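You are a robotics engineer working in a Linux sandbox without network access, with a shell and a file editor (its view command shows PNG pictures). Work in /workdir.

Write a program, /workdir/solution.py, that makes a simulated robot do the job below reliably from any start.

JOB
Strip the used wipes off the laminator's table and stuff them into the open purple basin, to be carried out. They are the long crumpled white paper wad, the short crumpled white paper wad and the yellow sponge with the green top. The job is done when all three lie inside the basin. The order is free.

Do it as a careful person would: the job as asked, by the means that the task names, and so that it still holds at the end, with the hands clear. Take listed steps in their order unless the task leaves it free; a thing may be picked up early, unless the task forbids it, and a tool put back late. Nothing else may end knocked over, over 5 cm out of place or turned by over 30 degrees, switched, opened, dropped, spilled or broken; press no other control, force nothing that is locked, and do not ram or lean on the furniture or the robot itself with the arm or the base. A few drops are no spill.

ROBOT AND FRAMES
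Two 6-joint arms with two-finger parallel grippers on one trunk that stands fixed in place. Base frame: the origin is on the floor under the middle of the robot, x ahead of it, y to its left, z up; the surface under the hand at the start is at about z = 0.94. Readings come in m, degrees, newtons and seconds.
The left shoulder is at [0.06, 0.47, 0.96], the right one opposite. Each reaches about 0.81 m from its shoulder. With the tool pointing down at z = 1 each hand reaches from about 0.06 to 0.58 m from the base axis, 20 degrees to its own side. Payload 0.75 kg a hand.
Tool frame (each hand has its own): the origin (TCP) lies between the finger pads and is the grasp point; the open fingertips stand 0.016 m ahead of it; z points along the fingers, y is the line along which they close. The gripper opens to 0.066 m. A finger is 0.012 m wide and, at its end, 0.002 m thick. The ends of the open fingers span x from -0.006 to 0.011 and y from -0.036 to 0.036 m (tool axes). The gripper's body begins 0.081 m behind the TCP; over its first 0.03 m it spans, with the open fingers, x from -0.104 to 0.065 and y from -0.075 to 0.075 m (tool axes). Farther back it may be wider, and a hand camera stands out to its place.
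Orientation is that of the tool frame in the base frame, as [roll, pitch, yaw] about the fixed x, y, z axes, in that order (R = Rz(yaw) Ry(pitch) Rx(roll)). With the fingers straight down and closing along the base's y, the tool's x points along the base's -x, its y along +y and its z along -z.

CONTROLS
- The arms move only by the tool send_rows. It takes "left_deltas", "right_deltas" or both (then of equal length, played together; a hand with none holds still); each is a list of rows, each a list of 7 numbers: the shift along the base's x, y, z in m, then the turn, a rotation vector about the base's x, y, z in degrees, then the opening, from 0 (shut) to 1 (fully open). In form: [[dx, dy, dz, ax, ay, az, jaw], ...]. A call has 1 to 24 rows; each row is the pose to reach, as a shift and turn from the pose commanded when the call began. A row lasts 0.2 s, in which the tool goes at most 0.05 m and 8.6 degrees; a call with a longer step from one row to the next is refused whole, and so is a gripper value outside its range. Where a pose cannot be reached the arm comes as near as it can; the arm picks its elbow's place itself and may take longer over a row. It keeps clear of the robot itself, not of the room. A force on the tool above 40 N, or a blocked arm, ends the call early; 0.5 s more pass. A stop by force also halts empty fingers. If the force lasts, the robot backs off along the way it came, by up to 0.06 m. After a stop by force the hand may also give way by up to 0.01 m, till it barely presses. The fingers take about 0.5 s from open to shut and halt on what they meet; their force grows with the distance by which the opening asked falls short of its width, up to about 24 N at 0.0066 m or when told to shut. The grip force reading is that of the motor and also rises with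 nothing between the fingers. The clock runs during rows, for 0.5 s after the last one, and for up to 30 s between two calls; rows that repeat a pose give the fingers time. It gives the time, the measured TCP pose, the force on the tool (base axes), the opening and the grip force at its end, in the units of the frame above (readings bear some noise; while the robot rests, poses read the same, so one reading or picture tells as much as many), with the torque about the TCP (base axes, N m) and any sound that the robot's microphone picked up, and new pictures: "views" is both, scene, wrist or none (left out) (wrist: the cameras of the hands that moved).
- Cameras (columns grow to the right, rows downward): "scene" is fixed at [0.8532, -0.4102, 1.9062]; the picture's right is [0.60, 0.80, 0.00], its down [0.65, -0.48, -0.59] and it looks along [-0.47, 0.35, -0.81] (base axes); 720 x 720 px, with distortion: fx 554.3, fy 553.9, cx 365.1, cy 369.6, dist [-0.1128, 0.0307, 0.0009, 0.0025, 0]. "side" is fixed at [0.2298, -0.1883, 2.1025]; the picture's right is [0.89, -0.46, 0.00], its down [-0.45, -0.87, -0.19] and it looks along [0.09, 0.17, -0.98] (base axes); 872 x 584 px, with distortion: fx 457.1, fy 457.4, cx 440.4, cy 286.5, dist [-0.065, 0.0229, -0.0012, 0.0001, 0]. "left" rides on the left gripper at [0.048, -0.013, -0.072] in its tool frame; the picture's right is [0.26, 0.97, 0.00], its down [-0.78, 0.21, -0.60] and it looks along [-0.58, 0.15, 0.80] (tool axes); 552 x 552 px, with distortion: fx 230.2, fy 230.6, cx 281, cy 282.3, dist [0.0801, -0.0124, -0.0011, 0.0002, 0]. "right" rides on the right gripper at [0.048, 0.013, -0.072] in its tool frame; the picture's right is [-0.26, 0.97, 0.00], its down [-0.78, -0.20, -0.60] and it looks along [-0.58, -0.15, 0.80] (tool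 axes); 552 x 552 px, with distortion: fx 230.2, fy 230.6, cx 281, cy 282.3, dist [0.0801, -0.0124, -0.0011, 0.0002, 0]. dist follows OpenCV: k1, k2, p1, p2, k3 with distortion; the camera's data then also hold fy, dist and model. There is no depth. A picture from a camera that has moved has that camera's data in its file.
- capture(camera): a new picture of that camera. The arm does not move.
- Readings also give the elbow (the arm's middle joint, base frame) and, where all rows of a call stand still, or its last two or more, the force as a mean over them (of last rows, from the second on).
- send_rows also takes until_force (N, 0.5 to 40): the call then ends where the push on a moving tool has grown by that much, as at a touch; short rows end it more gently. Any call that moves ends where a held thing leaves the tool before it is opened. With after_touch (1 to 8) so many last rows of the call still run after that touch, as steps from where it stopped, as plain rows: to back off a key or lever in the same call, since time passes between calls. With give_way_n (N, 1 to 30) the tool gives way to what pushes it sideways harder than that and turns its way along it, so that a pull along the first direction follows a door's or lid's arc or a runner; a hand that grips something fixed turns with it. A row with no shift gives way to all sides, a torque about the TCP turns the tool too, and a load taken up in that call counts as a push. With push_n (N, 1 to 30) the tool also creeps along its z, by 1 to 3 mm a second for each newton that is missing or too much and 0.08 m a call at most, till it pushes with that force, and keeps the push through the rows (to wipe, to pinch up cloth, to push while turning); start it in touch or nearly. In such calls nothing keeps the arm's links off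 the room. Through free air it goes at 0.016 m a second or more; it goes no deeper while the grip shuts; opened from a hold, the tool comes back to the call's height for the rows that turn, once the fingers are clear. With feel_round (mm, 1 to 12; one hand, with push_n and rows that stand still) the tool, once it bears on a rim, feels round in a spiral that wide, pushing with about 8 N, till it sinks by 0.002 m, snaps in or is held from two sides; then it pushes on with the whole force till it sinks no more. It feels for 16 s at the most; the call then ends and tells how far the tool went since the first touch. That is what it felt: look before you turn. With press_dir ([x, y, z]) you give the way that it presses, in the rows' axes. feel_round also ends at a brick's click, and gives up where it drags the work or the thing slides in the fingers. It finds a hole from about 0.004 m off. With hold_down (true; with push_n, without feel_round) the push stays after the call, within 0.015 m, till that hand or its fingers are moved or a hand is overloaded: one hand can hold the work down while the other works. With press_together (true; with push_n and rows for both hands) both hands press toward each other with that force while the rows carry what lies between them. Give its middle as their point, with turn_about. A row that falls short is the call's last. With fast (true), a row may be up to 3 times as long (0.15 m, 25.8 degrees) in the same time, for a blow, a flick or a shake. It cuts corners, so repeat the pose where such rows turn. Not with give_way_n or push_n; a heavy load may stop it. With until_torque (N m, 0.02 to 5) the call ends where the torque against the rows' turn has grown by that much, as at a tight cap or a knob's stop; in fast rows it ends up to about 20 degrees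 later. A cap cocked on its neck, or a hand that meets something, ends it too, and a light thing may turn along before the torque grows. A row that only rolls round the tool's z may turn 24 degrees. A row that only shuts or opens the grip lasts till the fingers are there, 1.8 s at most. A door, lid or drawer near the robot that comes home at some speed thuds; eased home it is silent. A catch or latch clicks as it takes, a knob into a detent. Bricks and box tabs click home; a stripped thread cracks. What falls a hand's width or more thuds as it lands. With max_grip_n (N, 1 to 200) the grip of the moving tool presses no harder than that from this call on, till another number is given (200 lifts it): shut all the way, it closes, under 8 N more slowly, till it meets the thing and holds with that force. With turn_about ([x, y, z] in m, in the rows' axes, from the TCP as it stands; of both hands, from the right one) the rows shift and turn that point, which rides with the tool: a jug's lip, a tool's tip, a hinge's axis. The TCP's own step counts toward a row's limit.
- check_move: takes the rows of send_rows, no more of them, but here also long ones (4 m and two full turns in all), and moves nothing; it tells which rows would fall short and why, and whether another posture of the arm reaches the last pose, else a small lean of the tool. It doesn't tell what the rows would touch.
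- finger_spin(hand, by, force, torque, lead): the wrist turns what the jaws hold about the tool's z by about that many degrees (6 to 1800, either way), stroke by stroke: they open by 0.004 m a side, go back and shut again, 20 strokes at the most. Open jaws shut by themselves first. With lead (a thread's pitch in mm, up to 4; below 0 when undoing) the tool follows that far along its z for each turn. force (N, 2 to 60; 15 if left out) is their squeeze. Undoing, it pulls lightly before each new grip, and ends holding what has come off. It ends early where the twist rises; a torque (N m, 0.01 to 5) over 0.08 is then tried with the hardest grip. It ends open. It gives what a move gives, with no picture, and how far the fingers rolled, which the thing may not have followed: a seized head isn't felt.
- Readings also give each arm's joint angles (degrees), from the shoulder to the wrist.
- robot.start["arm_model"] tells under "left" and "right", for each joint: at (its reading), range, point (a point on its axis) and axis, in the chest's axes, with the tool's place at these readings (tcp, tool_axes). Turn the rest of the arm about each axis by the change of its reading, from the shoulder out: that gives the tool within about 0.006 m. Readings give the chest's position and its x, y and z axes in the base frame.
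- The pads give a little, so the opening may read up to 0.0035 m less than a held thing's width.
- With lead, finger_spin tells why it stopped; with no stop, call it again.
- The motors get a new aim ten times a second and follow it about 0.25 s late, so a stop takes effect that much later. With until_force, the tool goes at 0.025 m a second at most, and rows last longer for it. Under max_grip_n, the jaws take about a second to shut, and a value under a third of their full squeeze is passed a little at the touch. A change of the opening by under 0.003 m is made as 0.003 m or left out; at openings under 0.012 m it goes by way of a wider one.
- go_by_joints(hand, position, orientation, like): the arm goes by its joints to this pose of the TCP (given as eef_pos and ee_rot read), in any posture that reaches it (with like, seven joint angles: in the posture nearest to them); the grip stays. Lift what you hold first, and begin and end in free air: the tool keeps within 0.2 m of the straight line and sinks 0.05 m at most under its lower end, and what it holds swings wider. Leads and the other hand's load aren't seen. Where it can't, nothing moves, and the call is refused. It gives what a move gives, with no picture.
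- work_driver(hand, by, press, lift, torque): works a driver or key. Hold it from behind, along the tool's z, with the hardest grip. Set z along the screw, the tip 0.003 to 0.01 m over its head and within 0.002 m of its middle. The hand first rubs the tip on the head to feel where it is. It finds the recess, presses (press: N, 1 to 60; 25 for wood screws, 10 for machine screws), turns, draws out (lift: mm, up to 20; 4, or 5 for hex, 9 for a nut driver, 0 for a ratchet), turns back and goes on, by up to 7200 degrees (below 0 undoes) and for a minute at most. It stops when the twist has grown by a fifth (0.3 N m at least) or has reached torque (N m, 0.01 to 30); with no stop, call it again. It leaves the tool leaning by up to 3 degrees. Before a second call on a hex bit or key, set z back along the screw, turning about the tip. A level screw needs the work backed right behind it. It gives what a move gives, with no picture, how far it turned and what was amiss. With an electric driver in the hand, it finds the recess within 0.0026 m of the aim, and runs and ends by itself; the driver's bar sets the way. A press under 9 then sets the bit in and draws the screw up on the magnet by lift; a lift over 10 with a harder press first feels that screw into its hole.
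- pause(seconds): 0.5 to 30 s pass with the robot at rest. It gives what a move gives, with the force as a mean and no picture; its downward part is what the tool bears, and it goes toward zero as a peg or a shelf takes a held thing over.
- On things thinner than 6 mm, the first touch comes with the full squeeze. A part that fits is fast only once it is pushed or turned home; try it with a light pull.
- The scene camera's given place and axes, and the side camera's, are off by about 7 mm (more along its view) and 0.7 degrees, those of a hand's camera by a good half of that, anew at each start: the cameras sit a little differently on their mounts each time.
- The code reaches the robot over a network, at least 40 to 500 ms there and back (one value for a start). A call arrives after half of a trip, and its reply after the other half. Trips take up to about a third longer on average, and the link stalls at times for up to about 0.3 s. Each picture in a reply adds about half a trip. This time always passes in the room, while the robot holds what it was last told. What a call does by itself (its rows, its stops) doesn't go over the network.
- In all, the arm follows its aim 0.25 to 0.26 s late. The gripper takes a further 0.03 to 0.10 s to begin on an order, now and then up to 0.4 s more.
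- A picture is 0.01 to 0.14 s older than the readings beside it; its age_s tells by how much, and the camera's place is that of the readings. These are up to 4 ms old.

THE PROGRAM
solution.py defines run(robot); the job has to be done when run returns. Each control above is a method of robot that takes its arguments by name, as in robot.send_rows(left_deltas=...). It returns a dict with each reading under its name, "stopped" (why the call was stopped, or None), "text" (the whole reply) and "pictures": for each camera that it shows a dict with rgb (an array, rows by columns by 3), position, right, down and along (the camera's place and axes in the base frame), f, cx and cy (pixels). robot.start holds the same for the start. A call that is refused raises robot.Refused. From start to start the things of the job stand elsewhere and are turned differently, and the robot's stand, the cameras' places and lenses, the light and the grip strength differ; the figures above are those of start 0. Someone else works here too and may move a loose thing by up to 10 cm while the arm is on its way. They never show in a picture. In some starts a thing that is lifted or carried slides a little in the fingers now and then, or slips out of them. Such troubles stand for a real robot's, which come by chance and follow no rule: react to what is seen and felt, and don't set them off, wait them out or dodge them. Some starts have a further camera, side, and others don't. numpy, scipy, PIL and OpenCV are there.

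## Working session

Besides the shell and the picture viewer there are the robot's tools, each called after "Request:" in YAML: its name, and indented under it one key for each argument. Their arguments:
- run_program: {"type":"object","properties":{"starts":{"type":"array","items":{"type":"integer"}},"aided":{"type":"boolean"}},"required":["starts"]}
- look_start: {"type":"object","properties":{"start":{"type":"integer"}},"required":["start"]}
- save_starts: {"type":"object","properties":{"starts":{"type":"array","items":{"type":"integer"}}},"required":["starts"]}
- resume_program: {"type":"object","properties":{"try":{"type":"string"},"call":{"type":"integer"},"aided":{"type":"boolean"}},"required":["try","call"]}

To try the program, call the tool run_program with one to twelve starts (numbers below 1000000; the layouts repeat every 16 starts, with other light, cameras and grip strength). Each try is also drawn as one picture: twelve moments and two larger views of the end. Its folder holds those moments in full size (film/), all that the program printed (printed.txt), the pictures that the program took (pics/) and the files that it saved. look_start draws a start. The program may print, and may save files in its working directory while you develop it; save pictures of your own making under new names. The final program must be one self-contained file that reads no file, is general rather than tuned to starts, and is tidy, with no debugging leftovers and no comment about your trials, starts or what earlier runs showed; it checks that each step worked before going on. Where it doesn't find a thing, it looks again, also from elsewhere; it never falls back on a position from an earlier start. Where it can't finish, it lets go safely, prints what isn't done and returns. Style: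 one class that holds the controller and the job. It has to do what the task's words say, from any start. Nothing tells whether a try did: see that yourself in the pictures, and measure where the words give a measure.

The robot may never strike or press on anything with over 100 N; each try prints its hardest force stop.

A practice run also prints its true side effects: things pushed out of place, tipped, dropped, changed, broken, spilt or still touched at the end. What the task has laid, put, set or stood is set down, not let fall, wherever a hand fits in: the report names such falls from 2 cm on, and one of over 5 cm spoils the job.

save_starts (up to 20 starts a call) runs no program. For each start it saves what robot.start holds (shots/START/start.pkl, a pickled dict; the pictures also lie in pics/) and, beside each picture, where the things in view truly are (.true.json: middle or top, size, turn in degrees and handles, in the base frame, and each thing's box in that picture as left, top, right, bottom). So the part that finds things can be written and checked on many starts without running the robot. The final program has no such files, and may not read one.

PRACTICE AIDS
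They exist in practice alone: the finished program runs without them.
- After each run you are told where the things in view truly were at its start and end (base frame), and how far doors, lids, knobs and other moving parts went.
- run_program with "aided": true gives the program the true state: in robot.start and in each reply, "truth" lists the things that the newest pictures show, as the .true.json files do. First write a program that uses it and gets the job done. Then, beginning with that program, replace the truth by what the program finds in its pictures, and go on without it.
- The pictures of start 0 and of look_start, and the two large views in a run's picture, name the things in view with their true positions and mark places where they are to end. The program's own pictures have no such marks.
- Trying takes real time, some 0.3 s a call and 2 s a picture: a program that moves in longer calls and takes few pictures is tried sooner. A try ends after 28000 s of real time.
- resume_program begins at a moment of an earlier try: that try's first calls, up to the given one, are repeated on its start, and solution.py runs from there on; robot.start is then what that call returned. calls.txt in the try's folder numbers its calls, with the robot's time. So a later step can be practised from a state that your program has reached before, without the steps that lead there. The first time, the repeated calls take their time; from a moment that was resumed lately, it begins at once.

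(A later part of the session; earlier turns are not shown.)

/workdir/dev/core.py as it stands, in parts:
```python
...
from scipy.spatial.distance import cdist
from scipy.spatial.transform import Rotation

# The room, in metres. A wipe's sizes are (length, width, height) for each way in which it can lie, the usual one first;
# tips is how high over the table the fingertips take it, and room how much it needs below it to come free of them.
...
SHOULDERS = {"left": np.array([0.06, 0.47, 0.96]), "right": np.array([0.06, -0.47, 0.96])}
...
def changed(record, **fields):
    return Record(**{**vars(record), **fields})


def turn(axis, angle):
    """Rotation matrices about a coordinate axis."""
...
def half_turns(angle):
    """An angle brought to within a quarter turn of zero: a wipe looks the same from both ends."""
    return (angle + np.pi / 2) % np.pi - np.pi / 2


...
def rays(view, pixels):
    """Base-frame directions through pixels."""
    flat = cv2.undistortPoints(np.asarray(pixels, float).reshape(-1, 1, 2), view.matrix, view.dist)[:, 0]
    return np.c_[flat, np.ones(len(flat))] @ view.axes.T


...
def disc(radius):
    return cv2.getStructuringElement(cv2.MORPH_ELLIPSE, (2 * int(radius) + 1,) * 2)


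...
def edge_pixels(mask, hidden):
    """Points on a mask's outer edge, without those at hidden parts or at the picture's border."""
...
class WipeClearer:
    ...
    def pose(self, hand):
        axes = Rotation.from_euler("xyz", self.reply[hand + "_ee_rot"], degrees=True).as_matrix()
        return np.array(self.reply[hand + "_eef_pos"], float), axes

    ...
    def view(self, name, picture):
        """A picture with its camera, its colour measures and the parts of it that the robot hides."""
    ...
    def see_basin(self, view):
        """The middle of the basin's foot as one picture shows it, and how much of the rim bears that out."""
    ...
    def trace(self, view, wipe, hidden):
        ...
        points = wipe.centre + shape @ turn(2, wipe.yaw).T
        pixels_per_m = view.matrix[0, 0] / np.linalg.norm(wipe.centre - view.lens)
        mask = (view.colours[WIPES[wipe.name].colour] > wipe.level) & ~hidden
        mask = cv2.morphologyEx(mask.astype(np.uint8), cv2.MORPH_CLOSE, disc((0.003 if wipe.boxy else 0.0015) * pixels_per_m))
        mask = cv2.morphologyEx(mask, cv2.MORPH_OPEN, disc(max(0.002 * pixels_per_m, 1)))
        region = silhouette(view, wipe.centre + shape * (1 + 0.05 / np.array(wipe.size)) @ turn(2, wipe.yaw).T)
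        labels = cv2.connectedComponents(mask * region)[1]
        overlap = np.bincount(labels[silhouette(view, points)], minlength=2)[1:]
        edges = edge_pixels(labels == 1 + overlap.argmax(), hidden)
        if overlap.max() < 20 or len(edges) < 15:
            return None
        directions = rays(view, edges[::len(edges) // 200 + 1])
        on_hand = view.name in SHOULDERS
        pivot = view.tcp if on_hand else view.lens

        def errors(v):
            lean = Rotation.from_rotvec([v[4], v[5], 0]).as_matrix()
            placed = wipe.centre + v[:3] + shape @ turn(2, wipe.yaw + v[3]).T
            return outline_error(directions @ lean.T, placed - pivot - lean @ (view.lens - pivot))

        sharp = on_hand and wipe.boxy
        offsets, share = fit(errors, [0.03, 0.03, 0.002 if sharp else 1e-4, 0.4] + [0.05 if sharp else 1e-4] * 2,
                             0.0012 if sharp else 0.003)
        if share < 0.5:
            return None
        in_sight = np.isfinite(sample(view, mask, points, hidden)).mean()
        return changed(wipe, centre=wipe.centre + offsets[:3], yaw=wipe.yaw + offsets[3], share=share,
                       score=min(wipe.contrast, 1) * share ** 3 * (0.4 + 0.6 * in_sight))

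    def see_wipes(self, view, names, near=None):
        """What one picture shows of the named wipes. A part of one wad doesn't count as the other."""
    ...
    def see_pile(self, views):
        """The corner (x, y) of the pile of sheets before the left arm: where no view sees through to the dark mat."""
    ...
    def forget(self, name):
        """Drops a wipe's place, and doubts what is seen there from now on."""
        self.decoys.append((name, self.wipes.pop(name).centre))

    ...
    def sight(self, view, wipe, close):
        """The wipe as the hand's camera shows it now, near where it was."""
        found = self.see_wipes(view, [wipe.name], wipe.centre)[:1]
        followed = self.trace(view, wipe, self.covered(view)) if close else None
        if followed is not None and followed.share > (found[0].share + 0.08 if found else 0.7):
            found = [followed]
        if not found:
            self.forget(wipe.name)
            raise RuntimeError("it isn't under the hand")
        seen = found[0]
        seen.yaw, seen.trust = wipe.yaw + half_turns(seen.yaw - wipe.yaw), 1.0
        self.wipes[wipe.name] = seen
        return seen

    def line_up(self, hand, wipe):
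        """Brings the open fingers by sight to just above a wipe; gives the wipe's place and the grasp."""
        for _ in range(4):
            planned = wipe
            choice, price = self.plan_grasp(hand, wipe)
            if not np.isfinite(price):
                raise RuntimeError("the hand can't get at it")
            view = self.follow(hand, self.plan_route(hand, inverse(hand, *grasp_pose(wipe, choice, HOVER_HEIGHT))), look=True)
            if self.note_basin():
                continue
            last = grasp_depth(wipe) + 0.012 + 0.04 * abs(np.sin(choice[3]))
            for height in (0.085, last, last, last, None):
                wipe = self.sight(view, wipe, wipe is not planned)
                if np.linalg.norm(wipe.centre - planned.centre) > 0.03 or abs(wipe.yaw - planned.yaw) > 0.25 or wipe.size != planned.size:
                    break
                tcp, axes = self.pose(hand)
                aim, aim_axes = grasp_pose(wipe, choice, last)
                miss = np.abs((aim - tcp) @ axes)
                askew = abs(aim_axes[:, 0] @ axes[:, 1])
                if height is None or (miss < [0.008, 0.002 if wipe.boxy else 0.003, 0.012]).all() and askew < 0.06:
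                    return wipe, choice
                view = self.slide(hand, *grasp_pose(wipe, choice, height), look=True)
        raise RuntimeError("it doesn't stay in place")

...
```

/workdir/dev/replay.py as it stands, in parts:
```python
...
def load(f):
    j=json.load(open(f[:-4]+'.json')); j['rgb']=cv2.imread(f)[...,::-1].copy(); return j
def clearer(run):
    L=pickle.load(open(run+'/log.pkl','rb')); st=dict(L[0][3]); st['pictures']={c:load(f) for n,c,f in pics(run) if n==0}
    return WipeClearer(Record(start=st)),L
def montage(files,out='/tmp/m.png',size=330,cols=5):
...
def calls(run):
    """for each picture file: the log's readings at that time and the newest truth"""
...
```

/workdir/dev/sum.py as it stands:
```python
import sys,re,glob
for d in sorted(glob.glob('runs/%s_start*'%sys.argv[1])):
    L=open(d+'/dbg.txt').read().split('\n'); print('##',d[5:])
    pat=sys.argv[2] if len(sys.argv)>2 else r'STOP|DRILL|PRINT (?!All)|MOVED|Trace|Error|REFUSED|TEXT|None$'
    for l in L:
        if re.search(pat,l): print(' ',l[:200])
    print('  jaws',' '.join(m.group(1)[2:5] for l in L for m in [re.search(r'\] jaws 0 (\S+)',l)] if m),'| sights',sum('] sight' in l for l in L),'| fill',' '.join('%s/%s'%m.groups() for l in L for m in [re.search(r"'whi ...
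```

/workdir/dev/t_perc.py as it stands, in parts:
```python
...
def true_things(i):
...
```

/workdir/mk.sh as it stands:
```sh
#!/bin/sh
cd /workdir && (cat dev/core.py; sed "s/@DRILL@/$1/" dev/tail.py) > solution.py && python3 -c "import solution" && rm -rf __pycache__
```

Request:
run_program:
  starts: [5,27,21,15]
  aided: true

```text
start 5: the program ran to its end; ended at 349 s after 224 calls; force stops 0; side effects: none; picture: runs/012_start5/film.png
truly, at the start (base frame, m): crumpled paper wad middle [0.38, 0.183, 0.961], turned 9.0 degrees; purple plastic basin middle [0.535, -0.053, 1.003], turned -90.0 degrees; crumpled paper wad middle [0.75, 0.33, 0.962], turned -164.0 degrees; sponge middle [0.477, -0.399, 0.956]; paper slip middle [0.409, 0.588, 0.94], its own corners [[0.404, 0.608, 0.94], [0.404, 0.568, 0.94], [0.415, 0.568, 0.94], [0.415, 0.608, 0.94]], 100% lying open; speed knob middle [0.436, 0.816, 0.95], turned to 0.0 degrees (shut -135.0, open 135.0); black foam pad middle [0.675, -0.54, 0.951]; flattened black plastic bag middle [0.672, -0.35, 0.943], its own corners [[0.557, -0.267, 0.94], [0.587, -0.46, 0.948], [0.788, -0.433, 0.94], [0.758, -0.24, 0.948]], 97% lying open
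truly, at the end (base frame, m): crumpled paper wad middle [0.619, -0.043, 0.975], turned 88.0 degrees; purple plastic basin middle [0.535, -0.053, 1.003], turned -90.0 degrees; crumpled paper wad middle [0.538, -0.086, 1.0], turned 154.0 degrees; sponge middle [0.549, -0.116, 0.961]; paper slip middle [0.409, 0.588, 0.94], its own corners [[0.404, 0.608, 0.94], [0.404, 0.568, 0.94], [0.415, 0.568, 0.94], [0.415, 0.608, 0.94]], 100% lying open; black foam pad middle [0.675, -0.54, 0.951]
truly, parts that move: speed knob turns from -135 (shut) to 135 (open) degrees: 0 at the start, 0 to 0 on the way, 0 at the end; conveyor belt slides from -3 (shut) to 3 (open) mm: 0 at the start, 0 to 0 on the way, 0 at the end
Moving the long wad broke off: it slipped out of the fingers
Moving the long wad broke off: it slipped out of the fingers
Moving the short wad broke off: it slipped out of the fingers
Moving the short wad broke off: it slipped out of the fingers
Moving the sponge broke off: it slipped out of the fingers
Moving the sponge broke off: it slipped out of the fingers
All three wipes lie in the basin.

start 27: the program ran to its end; ended at 754 s after 460 calls; force stops 0; side effects: none; picture: runs/012_start27/film.png
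truly, at the start (base frame, m): crumpled paper wad middle [0.446, 0.352, 0.961], turned -124.0 degrees; purple plastic basin middle [0.485, 0.047, 1.003], turned -90.0 degrees; crumpled paper wad middle [0.694, 0.455, 0.962], turned 4.0 degrees; sponge middle [0.442, -0.311, 0.956]; paper slip middle [0.359, 0.688, 0.94], its own corners [[0.354, 0.708, 0.94], [0.354, 0.668, 0.94], [0.365, 0.668, 0.94], [0.365, 0.708, 0.94]], 100% lying open; black foam pad middle [0.625, -0.44, 0.951]; emergency stop middle [0.382, 0.849, 0.969], slid to 0.0 (shut 0.0, open 0.007); flattened black plastic bag middle [0.622, -0.25, 0.943], its own corners [[0.507, -0.167, 0.94], [0.537, -0.36, 0.948], [0.738, -0.333, 0.94], [0.708, -0.14, 0.948]], 97% lying open
truly, at the end (base frame, m): crumpled paper wad middle [0.461, 0.24, 0.972], turned 178.0 degrees; purple plastic basin middle [0.479, 0.029, 1.003], turned -90.0 degrees; crumpled paper wad middle [0.561, 0.162, 0.964], turned -24.0 degrees; sponge middle [0.529, -0.028, 0.96]; paper slip middle [0.359, 0.688, 0.94], its own corners [[0.354, 0.708, 0.94], [0.354, 0.668, 0.94], [0.365, 0.668, 0.94], [0.365, 0.708, 0.94]], 100% lying open; black foam pad middle [0.625, -0.44, 0.951]
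truly, parts that move: emergency stop slides from 0 (shut) to 7 (open) mm: 0 at the start, 0 to 0 on the way, 0 at the end; conveyor belt slides from -3 (shut) to 3 (open) mm: -0 at the start, -0 to -0 on the way, 0 at the end
Moving the long wad broke off: it slipped out of the fingers
Moving the long wad broke off: it slipped out of the fingers
Moving the short wad broke off: it slipped out of the fingers
Moving the short wad broke off: the hand can't get at it
Moving the sponge broke off: it slipped out of the fingers
Moving the sponge broke off: it slipped out of the fingers
Moving the long wad broke off: the hand can't get at it
Moving the long wad broke off: it isn't under the hand
Moving the short wad broke off: it isn't under the hand
Moving the short wad broke off: the hand can't get at it
Moving the long wad broke off: it isn't under the hand
Moving the long wad broke off: the hand can't get at it
Moving the short wad broke off: the hand can't get at it
Moving the short wad broke off: the hand can't get at it
Not done, not seen in the basin: long wad, short wad

start 21: the program ran to its end; ended at 361 s after 218 calls; force stops 0; side effects: none; picture: runs/012_start21/film.png
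truly, at the start (base frame, m): crumpled paper wad middle [0.38, 0.183, 0.961], turned 9.0 degrees; purple plastic basin middle [0.535, -0.053, 1.003], turned -90.0 degrees; crumpled paper wad middle [0.75, 0.33, 0.962], turned -164.0 degrees; sponge middle [0.477, -0.399, 0.956]; paper slip middle [0.409, 0.588, 0.94], its own corners [[0.404, 0.608, 0.94], [0.404, 0.568, 0.94], [0.415, 0.568, 0.94], [0.415, 0.608, 0.94]], 100% lying open; black foam pad middle [0.675, -0.54, 0.951]; flattened black plastic bag middle [0.672, -0.35, 0.943], its own corners [[0.557, -0.267, 0.94], [0.587, -0.46, 0.948], [0.788, -0.433, 0.94], [0.758, -0.24, 0.948]], 97% lying open; green start button middle [0.493, 0.816, 0.955], slid to -0.0 (shut 0.0, open 0.005)
truly, at the end (base frame, m): crumpled paper wad middle [0.545, -0.06, 0.981], turned 142.0 degrees; purple plastic basin middle [0.535, -0.053, 1.003], turned -90.0 degrees; crumpled paper wad middle [0.585, -0.023, 0.975], turned 123.0 degrees; sponge middle [0.56, -0.112, 0.96]; paper slip middle [0.409, 0.588, 0.94], its own corners [[0.404, 0.608, 0.94], [0.404, 0.568, 0.94], [0.415, 0.568, 0.94], [0.415, 0.608, 0.94]], 100% lying open; black foam pad middle [0.675, -0.54, 0.951]
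truly, parts that move: green start button slides from 0 (shut) to 5 (open) mm: -0 at the start, -0 to -0 on the way, -0 at the end; conveyor belt slides from -3 (shut) to 3 (open) mm: 0 at the start, 0 to 0 on the way, 0 at the end
Moving the long wad broke off: it slipped out of the fingers
Moving the long wad broke off: it slipped out of the fingers
Moving the short wad broke off: it slipped out of the fingers
Moving the short wad broke off: it slipped out of the fingers
Moving the sponge broke off: it slipped out of the fingers
Moving the sponge broke off: it slipped out of the fingers
All three wipes lie in the basin.

start 15: the program ran to its end; ended at 586 s after 402 calls; force stops 0; side effects: none; picture: runs/012_start15/film.png
truly, at the start (base frame, m): crumpled paper wad middle [0.33, 0.21, 0.961], turned -45.0 degrees; purple plastic basin middle [0.383, -0.074, 1.003], turned -5.0 degrees; crumpled paper wad middle [0.59, 0.273, 0.962], turned 56.0 degrees; sponge middle [0.435, -0.463, 0.956]; paper slip middle [0.359, 0.538, 0.94], its own corners [[0.354, 0.558, 0.94], [0.354, 0.518, 0.94], [0.365, 0.518, 0.94], [0.365, 0.558, 0.94]], 100% lying open; emergency stop middle [0.382, 0.699, 0.969], slid to 0.0 (shut 0.0, open 0.007); speed knob middle [0.386, 0.766, 0.95], turned to 0.0 degrees (shut -135.0, open 135.0); flattened black plastic bag middle [0.622, -0.4, 0.943], its own corners [[0.507, -0.317, 0.94], [0.537, -0.51, 0.948], [0.738, -0.483, 0.94], [0.708, -0.29, 0.948]], 97% lying open; printed sheet middle [0.678, 0.587, 1.161], its own corners [[0.425, 0.78, 1.162], [0.412, 0.411, 1.161], [0.931, 0.393, 1.161], [0.944, 0.762, 1.162]], 100% lying open; printed sheet middle [0.676, 0.598, 1.162], its own corners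 [[0.421, 0.79, 1.163], [0.411, 0.42, 1.162], [0.931, 0.406, 1.162], [0.941, 0.776, 1.163]], 100% lying open; printed sheet middle [0.677, 0.598, 1.161], its own corners [[0.421, 0.789, 1.161], [0.413, 0.419, 1.16], [0.933, 0.408, 1.16], [0.941, 0.778, 1.161]], 100% lying open; printed sheet middle [0.68, 0.59, 1.161], its own corners [[0.429, 0.787, 1.161], [0.412, 0.417, 1.16], [0.931, 0.394, 1.16], [0.948, 0.764, 1.161]], 100% lying open; printed sheet middle [0.68, 0.592, 1.162], its own corners [[0.421, 0.779, 1.163], [0.419, 0.409, 1.162], [0.939, 0.406, 1.162], [0.941, 0.776, 1.163]], 100% lying open; stack of printed sheets middle [0.678, 0.598, 1.144], turned -91.0 degrees; black foam pad middle [0.625, -0.59, 0.951]; printed sheet middle [0.686, 0.595, 1.162], its own corners [[0.436, 0.794, 1.162], [0.417, 0.424, 1.161], [0.936, 0.397, 1.161], [0.955, 0.767, 1.162]], 100% lying open
truly, at the end (base frame, m): crumpled paper wad middle [0.349, 0.226, 0.971], turned 56.0 degrees; purple plastic basin middle [0.383, -0.074, 1.003], turned -5.0 degrees; crumpled paper wad middle [0.48, 0.238, 0.962], turned -50.0 degrees; sponge middle [0.387, -0.033, 0.96]; paper slip middle [0.359, 0.538, 0.94], its own corners [[0.354, 0.558, 0.94], [0.354, 0.518, 0.94], [0.365, 0.518, 0.94], [0.365, 0.558, 0.94]], 100% lying open; emergency stop middle [0.382, 0.699, 0.969], slid to 0.0 (shut 0.0, open 0.007); printed sheet middle [0.678, 0.587, 1.161], its own corners [[0.425, 0.78, 1.162], [0.412, 0.411, 1.161], [0.931, 0.393, 1.161], [0.944, 0.762, 1.162]], 100% lying open; flattened black plastic bag middle [0.622, -0.4, 0.943], its own corners [[0.507, -0.317, 0.94], [0.537, -0.51, 0.948], [0.738, -0.483, 0.94], [0.708, -0.29, 0.948]], 97% lying open; printed sheet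 middle [0.676, 0.598, 1.162], its own corners [[0.421, 0.79, 1.163], [0.411, 0.42, 1.162], [0.931, 0.406, 1.162], [0.941, 0.776, 1.163]], 100% lying open; printed sheet middle [0.68, 0.592, 1.162], its own corners [[0.421, 0.779, 1.163], [0.419, 0.409, 1.162], [0.939, 0.406, 1.162], [0.941, 0.776, 1.163]], 100% lying open; stack of printed sheets middle [0.678, 0.598, 1.144], turned -91.0 degrees; black foam pad middle [0.625, -0.59, 0.951]; waste paper pad middle [0.649, 0.558, 0.942], turned -91.0 degrees; stack of printed sheets middle [0.706, 0.594, 1.113], turned -90.0 degrees; waste paper pad middle [0.672, 0.556, 0.966], turned -91.0 degrees; stack of printed sheets middle [0.709, 0.593, 1.081], turned -90.0 degrees
truly, parts that move: emergency stop slides from 0 (shut) to 7 (open) mm: 0 at the start, 0 to 0 on the way, 0 at the end; speed knob turns from -135 (shut) to 135 (open) degrees: 0 at the start, 0 to 0 on the way, 0 at the end
Moving the long wad broke off: it slipped out of the fingers
Moving the long wad broke off: it slipped out of the fingers
Moving the short wad broke off: it slipped out of the fingers
Moving the short wad broke off: it doesn't stay in place
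Moving the sponge broke off: it slipped out of the fingers
Moving the sponge broke off: it slipped out of the fingers
Moving the long wad broke off: it doesn't stay in place
Moving the long wad broke off: it doesn't stay in place
Moving the short wad broke off: it doesn't stay in place
Moving the short wad broke off: it doesn't stay in place
Moving the long wad broke off: it doesn't stay in place
Moving the long wad broke off: it doesn't stay in place
Moving the short wad broke off: the hand can't get at it
Moving the short wad broke off: the hand can't get at it
Not done, not seen in the basin: long wad, short wad
```

```bash
cd /workdir; python3 dev/sum.py 012 'DRILL drop|MOVED|STOP' | cut -c1-170; grep -v " move\|jaws\|basin left\|basin right\|filled\|stowed" runs/012_start15/dbg.txt | cut -c1-190 | sed -n 1,48p
```

```text
## 012_start15
  [ 25  41.2] DRILL drop long wad from [0.423 0.122 1.163] to {'centre': [0.467, 0.242, 0.962], 'yaw': -41.0, 'tilt': 0, 'n': 25} basin [0.383, -0.074, 1.003]
  [ 55  81.2] DRILL drop long wad from [0.388 0.145 1.165] to {'centre': [0.469, 0.229, 0.962], 'yaw': -30.0, 'tilt': 0, 'n': 55} basin [0.383, -0.074, 1.003]
  [ 81 115.3] DRILL drop short wad from [0.324 0.155 1.141] to {'centre': [0.349, 0.226, 0.971], 'yaw': 56.0, 'tilt': 102, 'n': 81} basin [0.383, -0.074, 1.003]
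  [129 190.8] DRILL drop sponge from [ 0.405 -0.34   1.15 ] to {'centre': [0.424, -0.333, 0.956], 'n': 129, 'yaw': np.float64(-163.79097507219203)} basin [0.383, -0.074, 
  [152 223.4] DRILL drop sponge from [ 0.404 -0.315  1.115] to {'centre': [0.423, -0.305, 0.956], 'n': 152, 'yaw': np.float64(-168.43986920578226)} basin [0.383, -0.074, 
  jaws 041 040 048 027 027 000 0 024 0 0 000 | sights 86 | fill 0/0 0/0 0/0 0/0 0/0 0/0 0/0 0/0 0/0 0/0 0/0 0/0 0/0 0/0 22/60 23/56 24/54 23/55 16/62 21/60 25/55 23/55
## 012_start21
  [ 24  41.0] DRILL drop long wad from [0.511 0.14  1.17 ] to {'centre': [0.598, 0.218, 0.962], 'yaw': 146.0, 'tilt': 130, 'n': 24} basin [0.535, -0.053, 1.003]
  [ 47  76.1] DRILL drop long wad from [0.511 0.16  1.163] to {'centre': [0.543, 0.201, 0.96], 'yaw': 180.0, 'tilt': 159, 'n': 47} basin [0.535, -0.053, 1.003]
  [ 73 115.5] DRILL drop short wad from [0.396 0.128 1.159] to {'centre': [0.426, 0.169, 0.972], 'yaw': 11.0, 'tilt': 57, 'n': 73} basin [0.535, -0.053, 1.003]
  [ 92 144.0] STOP stopped in row 1 (left hand): the held thing left the tool; the commanded pose is now the measured one [4.9, -6.5, 3.4] [-1.0, 0.1, 0.5]
  [ 99 157.1] DRILL drop short wad from [0.407 0.145 1.159] to {'centre': [0.443, 0.127, 0.96], 'yaw': 56.0, 'tilt': 171, 'n': 99} basin [0.535, -0.053, 1.003]
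  [129 207.1] DRILL drop sponge from [ 0.474 -0.332  1.126] to {'centre': [0.51, -0.312, 0.956], 'n': 129, 'yaw': np.float64(-169.695153531234)} basin [0.535, -0.053, 1.0
  [152 244.1] DRILL drop sponge from [ 0.46  -0.218  1.165] to {'centre': [0.564, -0.112, 0.96], 'n': 152, 'yaw': np.float64(-170.96051719664487)} basin [0.535, -0.053, 1
  jaws 040 038 049 034 028 027 039 0 046 0 | sights 27 | fill 0/0 0/0 0/0 0/0 0/0 0/0 0/0 23/57 30/63 131/68 217/27
## 012_start27
  [ 24  36.0] DRILL drop long wad from [0.54  0.26  1.168] to {'centre': [0.534, 0.207, 0.962], 'yaw': -8.0, 'tilt': 130, 'n': 24} basin [0.485, 0.047, 1.003]
  [ 45  66.8] STOP stopped in row 6 (left hand): the held thing left the tool; the commanded pose is now the measured one [-4.2, 1.6, -1.9] [-1.2, 0.2, -0.6]
  [ 77 115.4] DRILL drop short wad from [0.43  0.253 1.132] to {'centre': [0.461, 0.24, 0.972], 'yaw': 178.0, 'tilt': 64, 'n': 77} basin [0.479, 0.029, 1.003]
  [123 190.7] DRILL drop sponge from [ 0.409 -0.138  1.16 ] to {'centre': [0.295, -0.232, 0.956], 'n': 123, 'yaw': np.float64(172.95423087513254)} basin [0.479, 0.029, 1.
  [148 226.7] DRILL drop sponge from [ 0.312 -0.178  1.107] to {'centre': [0.293, -0.212, 0.973], 'n': 148, 'yaw': np.float64(-121.48746936421398)} basin [0.479, 0.029, 1
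  jaws 040 004 0 045 028 027 0 016 002 | sights 37 | fill 0/0 0/0 0/0 0/0 0/0 0/0 0/0 0/0 0/0 0/0 0/0 0/0 0/0 0/0 0/0 0/0 20/59 28/75 21/60 21/60 30/73 25/76 20/59 18/60 
## 012_start5
  [ 27  42.8] DRILL drop long wad from [0.662 0.271 1.091] to {'centre': [0.698, 0.2, 0.96], 'yaw': -176.0, 'tilt': 171, 'n': 27} basin [0.535, -0.053, 1.003]
  [ 50  78.8] DRILL drop long wad from [0.551 0.161 1.178] to {'centre': [0.554, 0.153, 0.96], 'yaw': 151.0, 'tilt': 171, 'n': 50} basin [0.535, -0.053, 1.003]
  [ 76 116.0] DRILL drop short wad from [0.388 0.14  1.147] to {'centre': [0.449, 0.14, 0.961], 'yaw': 77.0, 'tilt': 0, 'n': 76} basin [0.535, -0.053, 1.003]
  [105 161.0] DRILL drop short wad from [0.458 0.214 1.098] to {'centre': [0.374, 0.197, 0.96], 'yaw': 108.0, 'tilt': 171, 'n': 105} basin [0.535, -0.053, 1.003]
  [135 208.7] DRILL drop sponge from [ 0.471 -0.333  1.127] to {'centre': [0.493, -0.329, 0.956], 'n': 135, 'yaw': np.float64(-173.58915997976754)} basin [0.535, -0.053, 
  [161 249.2] DRILL drop sponge from [ 0.452 -0.208  1.162] to {'centre': [0.558, -0.103, 0.96], 'n': 161, 'yaw': np.float64(-130.46222749209335)} basin [0.535, -0.053, 1
  jaws 039 038 044 045 026 027 038 0 045 0 | sights 29 | fill 0/0 0/0 0/0 0/0 0/0 0/0 0/0 24/60 31/64 122/16 207/14
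[  0   0.0] ===== long wad
[  1   0.0] basin scene [ 0.384 -0.086  0.94 ] lean [-0. -0.] w 1.28 err [  1 -12   0]
[  1   0.0] wipes long wad [0.592 0.253] 57 t0.87 err [  2 -20   0] 1; short wad [0.332 0.201] 141 t0.71 err [ 2 -9  0] 6; sponge [ 0.431 -0.476] 14 t0.64 err [ -4 -13   0] -0; pile [0.38 0.
[  3   6.6] lens left [ 1.4  4.9 -0. ]
[  4   6.6] DRILL shift [-90  -3   0]
[  8  14.7] sight long wad [0.59  0.28  0.962] 54 c1.22 sh0.97 h0.044 err [0 7 0] -2 in tool [-84 -54 182]
[ 11  17.6] sight long wad [0.587 0.283 0.962] 54 c1.37 sh0.84 h0.044 err [-3 10  0] -2 in tool [-12   7 168]
[ 13  20.3] sight long wad [0.592 0.286 0.962] 55 c1.29 sh0.93 h0.044 err [ 2 13  0] -1 in tool [-21  -1 109]
[ 15  22.4] sight long wad [0.593 0.285 0.962] 52 c0.76 sh0.93 h0.044 err [ 3 12  0] -4 in tool [-13  -1  74]
[ 15  22.4] grasp left -15 [ -2.  27. -11.]
[ 25  41.2] DRILL drop long wad from [0.423 0.122 1.163] to {'centre': [0.467, 0.242, 0.962], 'yaw': -41.0, 'tilt': 0, 'n': 25} basin [0.383, -0.074, 1.003]
[ 25  41.2] PRINT Moving the long wad broke off: it slipped out of the fingers
[ 30  46.7] ===== long wad
[ 31  46.7] wipes short wad [0.329 0.201] 143 t0.75 err [ 3 -9  0] 6; sponge [ 0.431 -0.476] 14 t0.65 err [ -4 -13   0] -0; long wad [0.466 0.232] 140 t0.79 err [ -1 -10   0] 1; pile [0.38 0
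[ 34  52.0] sight long wad [0.447 0.268 0.962] 137 c1.18 sh0.87 h0.044 err [-20  26   0] -2 in tool [ 26  14 143]
[ 37  54.9] sight long wad [0.461 0.254 0.962] 137 c1.18 sh0.82 h0.044 err [-6 12  0] -2 in tool [-31  -2 147]
[ 39  57.7] sight long wad [0.448 0.266 0.962] 136 c1.07 sh0.83 h0.044 err [-19  24   0] -3 in tool [ 8  0 83]
[ 41  59.9] sight long wad [0.467 0.247 0.962] 138 c1.07 sh0.77 h0.044 err [0 5 0] -1 in tool [-35   0  63]
[ 43  62.0] sight long wad [0.456 0.258 0.962] 137 c1.07 sh0.92 h0.044 err [-11  16   0] -2 in tool [ 5  1 52]
[ 45  63.9] sight long wad [0.456 0.257 0.962] 137 c1.07 sh0.80 h0.044 err [-11  15   0] -2 in tool [-9 -2 58]
[ 45  63.9] grasp left 10 [180.  11.   3.]
[ 53  77.3] TEXT heard: thud
[ 55  81.2] DRILL drop long wad from [0.388 0.145 1.165] to {'centre': [0.469, 0.229, 0.962], 'yaw': -30.0, 'tilt': 0, 'n': 55} basin [0.383, -0.074, 1.003]
[ 55  81.2] PRINT Moving the long wad broke off: it slipped out of the fingers
[ 60  85.9] ===== short wad
[ 61  85.9] wipes short wad [0.327 0.201] 143 t0.73 err [  2 -10   0] 6; sponge [ 0.431 -0.476] 14 t0.65 err [ -4 -13   0] -0; long wad [0.469 0.217] 152 t0.90 err [  0 -12   0] 2; pile [0.3
[ 61  85.9] DRILL shift [-34  56   0]
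[ 64  91.5] sight short wad [0.32  0.235 0.961] 140 c1.35 sh0.89 h0.042 err [-5 24  0] 3 in tool [-35  -6 174]
[ 67  94.2] sight short wad [0.323 0.233 0.961] 140 c1.35 sh0.89 h0.042 err [-2 22  0] 3 in tool [ -9   2 153]
[ 69  96.8] sight short wad [0.324 0.229 0.961] 140 c1.31 sh0.91 h0.042 err [-1 18  0] 3 in tool [-8 -3 98]
[ 71  99.1] sight short wad [0.325 0.226 0.961] 140 c1.18 sh0.90 h0.042 err [ 0 15  0] 3 in tool [-9 -1 57]
[ 71  99.1] grasp left 7 [180.  20.   0.]
[ 81 115.3] DRILL drop short wad from [0.324 0.155 1.141] to {'centre': [0.349, 0.226, 0.971], 'yaw': 56.0, 'tilt': 102, 'n': 81} basin [0.383, -0.074, 1.003]
[ 81 115.3] PRINT Moving the short wad broke off: it slipped out of the fingers
[ 86 119.9] ===== short wad
[ 87 119.9] wipes sponge [ 0.431 -0.476] 14 t0.65 err [ -4 -13   0] -0; long wad [0.481 0.228] 131 t0.80 err [  1 -10   0] 1; short wad [ 0.804 -0.273] 81 t0.56 err [ 455 -499  -10] 25; pile
[ 90 130.7] lens right [ 6.6  0.7 -0.4]
[ 94 135.7] sight short wad [ 0.749 -0.313  0.961] 153 c0.76 sh0.92 h0.042 err [ 400 -539  -10] -83 in tool [ 22  14 261]
[ 97 141.0] sight short wad [ 0.793 -0.263  0.961] 105 c0.57 sh0.59 h0.042 err [ 444 -489  -10] 49 in tool [-23  61 251]
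[100 146.4] sight short wad [ 0.744 -0.313  0.961] 152 c0.76 sh0.93 h0.042 err [ 395 -539  -10] -84 in tool [ 41  -9 274]
[103 152.0] sight short wad [ 0.793 -0.261  0.961] 101 c0.57 sh0.59 h0.042 err [ 444 -487  -10] 45 in tool [-28  63 251]
[103 152.0] PRINT Moving the short wad broke off: it doesn't stay in place
[108 158.8] ===== sponge
[109 158.8] wipes sponge [ 0.431 -0.476] 14 t0.65 err [ -4 -13   0] -0; long wad [0.48  0.228] 131 t0.85 err [  0 -10   0] 1; short wad [ 0.793 -0.261] 101 t0.80 err [ 444 -487  -10] 45; pil
[109 158.8] DRILL shift [-92  -6   0]
[112 165.1] sight sponge [ 0.432 -0.464  0.956] 16 c0.51 sh1.00 h0.032 err [-3 -1  0] 1 in tool [-88  -6 203]
[115 168.3] sight sponge [ 0.44  -0.463  0.956] 15 c0.70 sh1.00 h0.032 err [5 0 0] 1 in tool [-10   0 163]
[117 170.8] sight sponge [ 0.436 -0.463  0.955] 16 c0.65 sh1.00 h0.032 err [ 1  0 -1] 2 in tool [  0  -1 102]
```

```bash
cd /workdir && grep -v " move\|jaws\|basin left\|basin right\|filled\|stowed" runs/012_start15/dbg.txt | cut -c1-150 | awk '/===== long wad/{n++} n==3' | head -16; echo; grep -v " move\|basin left\|basin right\|filled\|stowed" runs/012_start27/dbg.txt | cut -c1-170 | sed -n 17,40p; python3 - <<'E'
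import sys; sys.path.insert(0,'dev')
from replay import *
C=[x for x in calls('runs/012_start15') if 195<x.n<240 and x.cam!='right']
A=[x.file for x in C if x.cam=='scene'][2:3]+[x.file for x in C if x.cam=='left'][1:4]
C=[x for x in calls('runs/012_start27') if 28<x.n<56]
A+=[x.file for x in C if x.cam=='left'][1:8:2][:3]+[[x.file for x in calls('runs/012_start27') if x.cam=='scene' and x.n>80][0]]
montage(A,size=400,cols=4)
E
```

```text
[157 228.5] ===== long wad
[158 228.5] wipes long wad [0.48  0.228] 131 t0.85 err [  0 -10   0] 1; short wad [ 0.804 -0.273] 81 t0.57 err [ 455 -499  -10] 25; sponge [ 0.419 -0.
[164 243.2] sight long wad [0.461 0.265 0.962] 128 c1.19 sh0.85 h0.044 err [-19  27   0] -2 in tool [ 23  10 139]
[167 245.9] sight long wad [0.474 0.248 0.962] 129 c1.18 sh0.83 h0.044 err [-6 10  0] -1 in tool [-30  -3 148]
[169 248.7] sight long wad [0.463 0.263 0.962] 128 c1.08 sh0.82 h0.044 err [-17  25   0] -2 in tool [ 8  1 83]
[171 250.8] sight long wad [0.479 0.242 0.962] 129 c0.77 sh0.77 h0.044 err [-1  4  0] -1 in tool [-36  -1  65]
[173 253.0] sight long wad [0.469 0.257 0.962] 128 c0.77 sh0.92 h0.044 err [-11  19   0] -2 in tool [ 6  3 54]
[175 254.9] sight long wad [0.484 0.238 0.962] 130 c0.77 sh0.77 h0.044 err [4 0 0] 0 in tool [-32  -2  64]
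[178 258.7] sight long wad [0.462 0.265 0.962] 128 c1.19 sh0.86 h0.044 err [-18  27   0] -2 in tool [ 19   1 140]
[181 261.4] sight long wad [0.474 0.248 0.962] 129 c1.19 sh0.83 h0.044 err [-6 10  0] -1 in tool [-31  -2 147]
[183 264.4] sight long wad [0.463 0.262 0.962] 128 c1.12 sh0.82 h0.044 err [-17  24   0] -2 in tool [ 8  3 86]
[185 266.6] sight long wad [0.479 0.241 0.962] 129 c0.76 sh0.79 h0.044 err [-1  3  0] -1 in tool [-34  -1  67]
[187 268.7] sight long wad [0.469 0.256 0.962] 128 c0.76 sh0.93 h0.044 err [-11  18   0] -2 in tool [ 6  1 54]
[189 270.6] sight long wad [0.484 0.238 0.962] 130 c0.76 sh0.75 h0.044 err [4 0 0] 0 in tool [-32  -2  64]
[189 270.6] PRINT Moving the long wad broke off: it doesn't stay in place

[ 25  36.0] before jaws long wad true [0.534, 0.207, 0.962] yaw -8.0 tilt 130 [0.924, 1.0] in tool [114 -51 172] model  basin [0.485, 0.047] -90.0
[ 26  37.8] jaws 1 0.066 0.0
[ 27  37.8] after jaws long wad true [0.534, 0.207, 0.962] yaw -8.0 tilt 130 [0.924, 1.0] in tool [114 -49 173] model  basin [0.485, 0.047] -90.0
[ 29  41.1] ===== long wad
[ 30  41.1] wipes short wad [0.448 0.332] 66 t0.49 err [  2 -20   0] 10; sponge [ 0.436 -0.324] 162 t0.42 err [ -6 -13   0] 0; pile [0.381 0.55 ]
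[ 33  45.4] wipes short wad [0.444 0.336] 56 t1.09 err [ -2 -16   0] -0; sponge [ 0.436 -0.324] 162 t0.43 err [ -6 -13   0] -1; long wad [0.531 0.187] 166 t1.00 err [ -3 
[ 36  52.4] sight long wad [0.553 0.195 0.962] 167 c1.00 sh0.65 h0.044 err [ 19 -12   0] -5 in tool [-62  60 269]
[ 38  55.3] sight long wad [0.538 0.199 0.962] 161 c1.12 sh0.72 h0.044 err [ 4 -8  0] -11 in tool [-51  32 164]
[ 40  57.4] sight long wad [0.533 0.195 0.962] 156 c0.95 sh0.68 h0.044 err [ -1 -12   0] -16 in tool [-57  35 148]
[ 42  59.2] sight long wad [0.537 0.195 0.962] 158 c0.97 sh0.73 h0.044 err [  3 -12   0] -14 in tool [-60  44 151]
[ 42  59.2] grasp left 84 [164.  45. -20.]
[ 44  63.5] before jaws long wad true [0.534, 0.206, 0.962] yaw -2.0 tilt 130 [0.924, 1.0] in tool [-43  43  47] model  basin [0.485, 0.047] -90.0
[ 45  66.8] STOP stopped in row 6 (left hand): the held thing left the tool; the commanded pose is now the measured one [-4.2, 1.6, -1.9] [-1.2, 0.2, -0.6]
[ 45  66.8] jaws 0 0.0043 0.1
[ 46  66.8] after jaws long wad true [0.559, 0.162, 0.966] yaw -28.0 tilt 115 [0.926, 1.005] in tool [-83  35  76] model  basin [0.479, 0.029] -90.0
[ 47  69.3] PRINT Moving the long wad broke off: it slipped out of the fingers
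[ 48  69.3] before jaws long wad true [0.559, 0.162, 0.965] yaw -29.0 tilt 118 [0.928, 1.001] in tool [-81  39 137] model  basin [0.479, 0.029] -90.0
[ 49  71.2] jaws 1 0.066 0.1
[ 50  71.2] after jaws long wad true [0.559, 0.162, 0.965] yaw -29.0 tilt 118 [0.928, 1.001] in tool [-83  39 138] model  basin [0.479, 0.029] -90.0
[ 52  77.3] jaws 0 0.0 7.0
[ 53  78.9] jaws 1 0.066 0.0
[ 55  82.5] ===== short wad
[ 56  82.5] wipes short wad [0.444 0.336] 56 t0.87 err [ -2 -15   0] 1; sponge [ 0.436 -0.324] 163 t0.43 err [ -6 -13   0] 0; long wad [0.552 0.162] 153 t0.26 err [-7  0 
[ 56  82.5] DRILL shift [-92  23   0]
```

View /tmp/m.png

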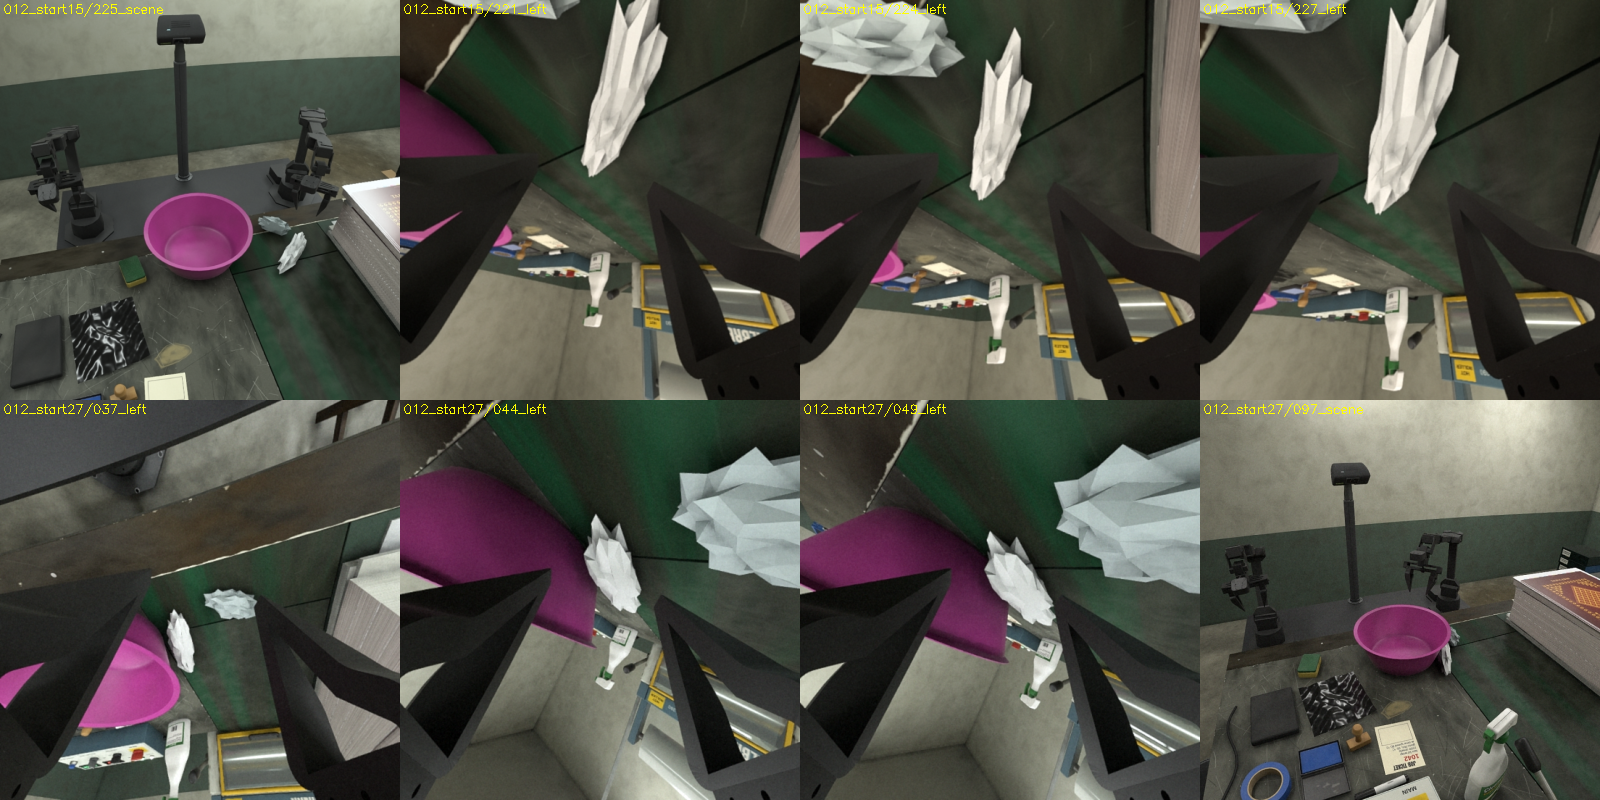

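```bash
cd /workdir && python3 - <<'E'
s=open('dev/core.py').read()
def rep(a,b,n=1):
    global s
    assert s.count(a)==n,(a,s.count(a)); s=s.replace(a,b)
rep('''        seen.yaw, seen.trust = wipe.yaw + half_turns(seen.yaw - wipe.yaw), 1.0
''','''        seen.yaw, seen.trust = wipe.yaw + half_turns(seen.yaw - wipe.yaw), seen.score
        lengthwise = turn(2, seen.yaw)[:, 0]
        shift = (seen.centre - wipe.centre) @ lengthwise
        if not wipe.boxy and abs(shift) < 0.045:  # One picture says little about where a wad's ragged ends are.
            seen.centre = seen.centre - shift / 2 * lengthwise
''')
rep('''        edges = edge_pixels(labels == 1 + overlap.argmax(), hidden)
''','''        blob = labels == 1 + overlap.argmax()
        edges = edge_pixels(blob, hidden)
''')
rep('''        return changed(wipe, centre=wipe.centre + offsets[:3], yaw=wipe.yaw + offsets[3], share=share,
''','''        core = cv2.erode(blob.astype(np.uint8), disc(max(0.005 * pixels_per_m, 2))) > 0
        shading = np.diff(np.percentile(view.red[core if core.sum() > 10 else blob], [25, 75]))[0]
        return changed(wipe, shading=shading, centre=wipe.centre + offsets[:3], yaw=wipe.yaw + offsets[3], share=share,
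''')
open('dev/core.py','w').write(s)
E
cat > dev/t_shade.py <<'E'
import sys; sys.path.insert(0,'dev'); sys.path.insert(0,'.')
from replay import *
from t_perc import true_things, ids
from multiprocessing import Pool
W=['long wad','short wad']
def one(i):
    s=pickle.load(open(f'shots/{i}/start.pkl','rb')); T=true_things(i); out=[]
    for cn in('scene','side'):
        w=WipeClearer(Record(start=s)); v=w.view(cn,s['pictures'][cn]); w.basin=w.see_basin(v).foot; p=w.see_pile([v]); w.pile=np.array([.38,.4 if p is None else p])
        for f in w.see_wipes(v,W): out.append((min(np.linalg.norm(f.centre[:2]-T[n][0][:2]) for n in W)<.08,'fixed',f.name,f.shading,f.score,i,cn,f.centre[:2].round(2)))
    return out
def two(run):
    c,L=clearer(run); c.pile=np.array([.38,.6]); out=[]
    for x in calls(run):
        if x.cam not in SHOULDERS or not x.truth: continue
        c.reply=x.reply; T=[np.array(q['centre']) for q in x.truth if q['name']=='crumpled paper wad']; tcp=c.pose(x.cam)[0]
        near=[t for t in T if np.linalg.norm((t-tcp)[:2])<.1 and tcp[2]>.985]+([np.array([.79,-.26,.96])] if x.cam=='right' and tcp[0]>.5 and 'start15' in run and tcp[1]<-.2 else [])
        if not near: continue
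        for f in c.see_wipes(c.view(x.cam,load(x.file)),W,near[0]): out.append((min([np.linalg.norm(f.centre-t) for t in T]+[1])<.08,'hand',f.name,f.shading,f.score,run,x.n,f.centre[:2].round(2)))
    return out
if __name__=='__main__':
    P=Pool(2); R=sum(P.map(one,ids),[])+sum(P.map(two,glob.glob('runs/009*')+glob.glob('runs/010*')+['runs/012_start15']),[])
    for k in ('fixed','hand'):
        for n in W: print(k,n,np.percentile([r[3] for r in R if r[0] and r[1]==k and r[2]==n],[0,2,10,50,90]))
        for r in sorted([r for r in R if not r[0] and r[1]==k],key=lambda r:-r[4])[:14]: print('   false',r[2],round(r[3],3),round(r[4],2),*r[5:])
E
time python3 dev/t_shade.py
```

```text
fixed long wad [0.09  0.118 0.129 0.179 0.25 ]
fixed short wad [0.092 0.107 0.121 0.169 0.259]
   false short wad 0.003 0.61 700006 side [ 0.79 -0.22]
   false short wad 0.017 0.56 15 scene [ 0.8  -0.27]
   false long wad 0.012 0.5 23 scene [0.35 0.58]
   false long wad 0.298 0.49 26 side [0.28 0.1 ]
   false long wad 0.092 0.45 45 side [0.3  0.44]
   false short wad 0.015 0.42 31 scene [ 0.78 -0.23]
   false short wad 0.031 0.41 10 side [0.28 0.48]
   false long wad 0.008 0.39 44 scene [0.25 0.5 ]
   false long wad 0.051 0.39 5 side [0.28 0.46]
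   false long wad 0.053 0.38 46 side [0.28 0.46]
   false long wad 0.039 0.37 33 side [0.29 0.21]
   false short wad 0.042 0.35 46 side [0.28 0.2 ]
   false long wad 0.016 0.33 19 scene [0.28 0.55]
   false long wad 0.261 0.32 4 scene [ 0.27 -0.73]
hand long wad [0.14  0.142 0.152 0.182 0.243]
hand short wad [0.097 0.113 0.122 0.169 0.226]
   false short wad 0.056 0.6 runs/012_start15 93 [ 0.76 -0.3 ]
   false short wad 0.008 0.57 runs/012_start15 264 [ 0.76 -0.3 ]
   false short wad 0.053 0.55 runs/012_start15 258 [ 0.76 -0.3 ]
   false short wad 0.011 0.55 runs/012_start15 99 [ 0.76 -0.3 ]
   false short wad 0.052 0.55 runs/012_start15 383 [ 0.76 -0.3 ]
   false short wad 0.015 0.54 runs/012_start15 246 [ 0.76 -0.3 ]
   false short wad 0.053 0.53 runs/012_start15 240 [ 0.76 -0.31]
   false short wad 0.042 0.17 runs/012_start15 251 [ 0.8  -0.26]
   false short wad 0.033 0.17 runs/012_start15 249 [ 0.8  -0.26]
   false short wad 0.041 0.16 runs/012_start15 390 [ 0.8  -0.26]
   false short wad 0.059 0.16 runs/012_start15 106 [ 0.8  -0.26]
   false short wad 0.039 0.16 runs/012_start15 253 [ 0.8  -0.26]
   false short wad 0.059 0.16 runs/012_start15 243 [ 0.8  -0.26]
   false short wad 0.026 0.15 runs/012_start15 388 [ 0.8  -0.26]
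real	0m51.338s
user	1m29.436s
sys	0m1.393s
```

```bash
cd /workdir && python3 - <<'E'
s=open('dev/core.py').read()
def rep(a,b,n=1):
    global s
    assert s.count(a)==n,(a,s.count(a)); s=s.replace(a,b)
rep('''        core = cv2.erode(blob.astype(np.uint8), disc(max(0.005 * pixels_per_m, 2))) > 0
        shading = np.diff(np.percentile(view.red[core if core.sum() > 10 else blob], [25, 75]))[0]
        return changed(wipe, shading=shading, centre''','''        return changed(wipe, centre''')
rep('''        directions = rays(view, edges[::len(edges) // 200 + 1])
''','''        core = cv2.erode(blob.astype(np.uint8), disc(max(0.005 * pixels_per_m, 2))) > 0
        if not wipe.boxy and iqr(view.red[core if core.sum() > 10 else blob]) < 0.065:
            return None  # Flat paper is evenly lit; a wad's facets are not.
        directions = rays(view, edges[::len(edges) // 200 + 1])
''')
rep('''from scipy.spatial.transform import Rotation
''','''from scipy.spatial.transform import Rotation
from scipy.stats import iqr
''')
rep('''        raise RuntimeError("it doesn't stay in place")''','''        self.forget(wipe.name)
        raise RuntimeError("it doesn't stay in place")''')
open('dev/core.py','w').write(s)
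E
./mk.sh ""; grep -n "^DRILL" solution.py
```

```text
1021:DRILL = ""
```

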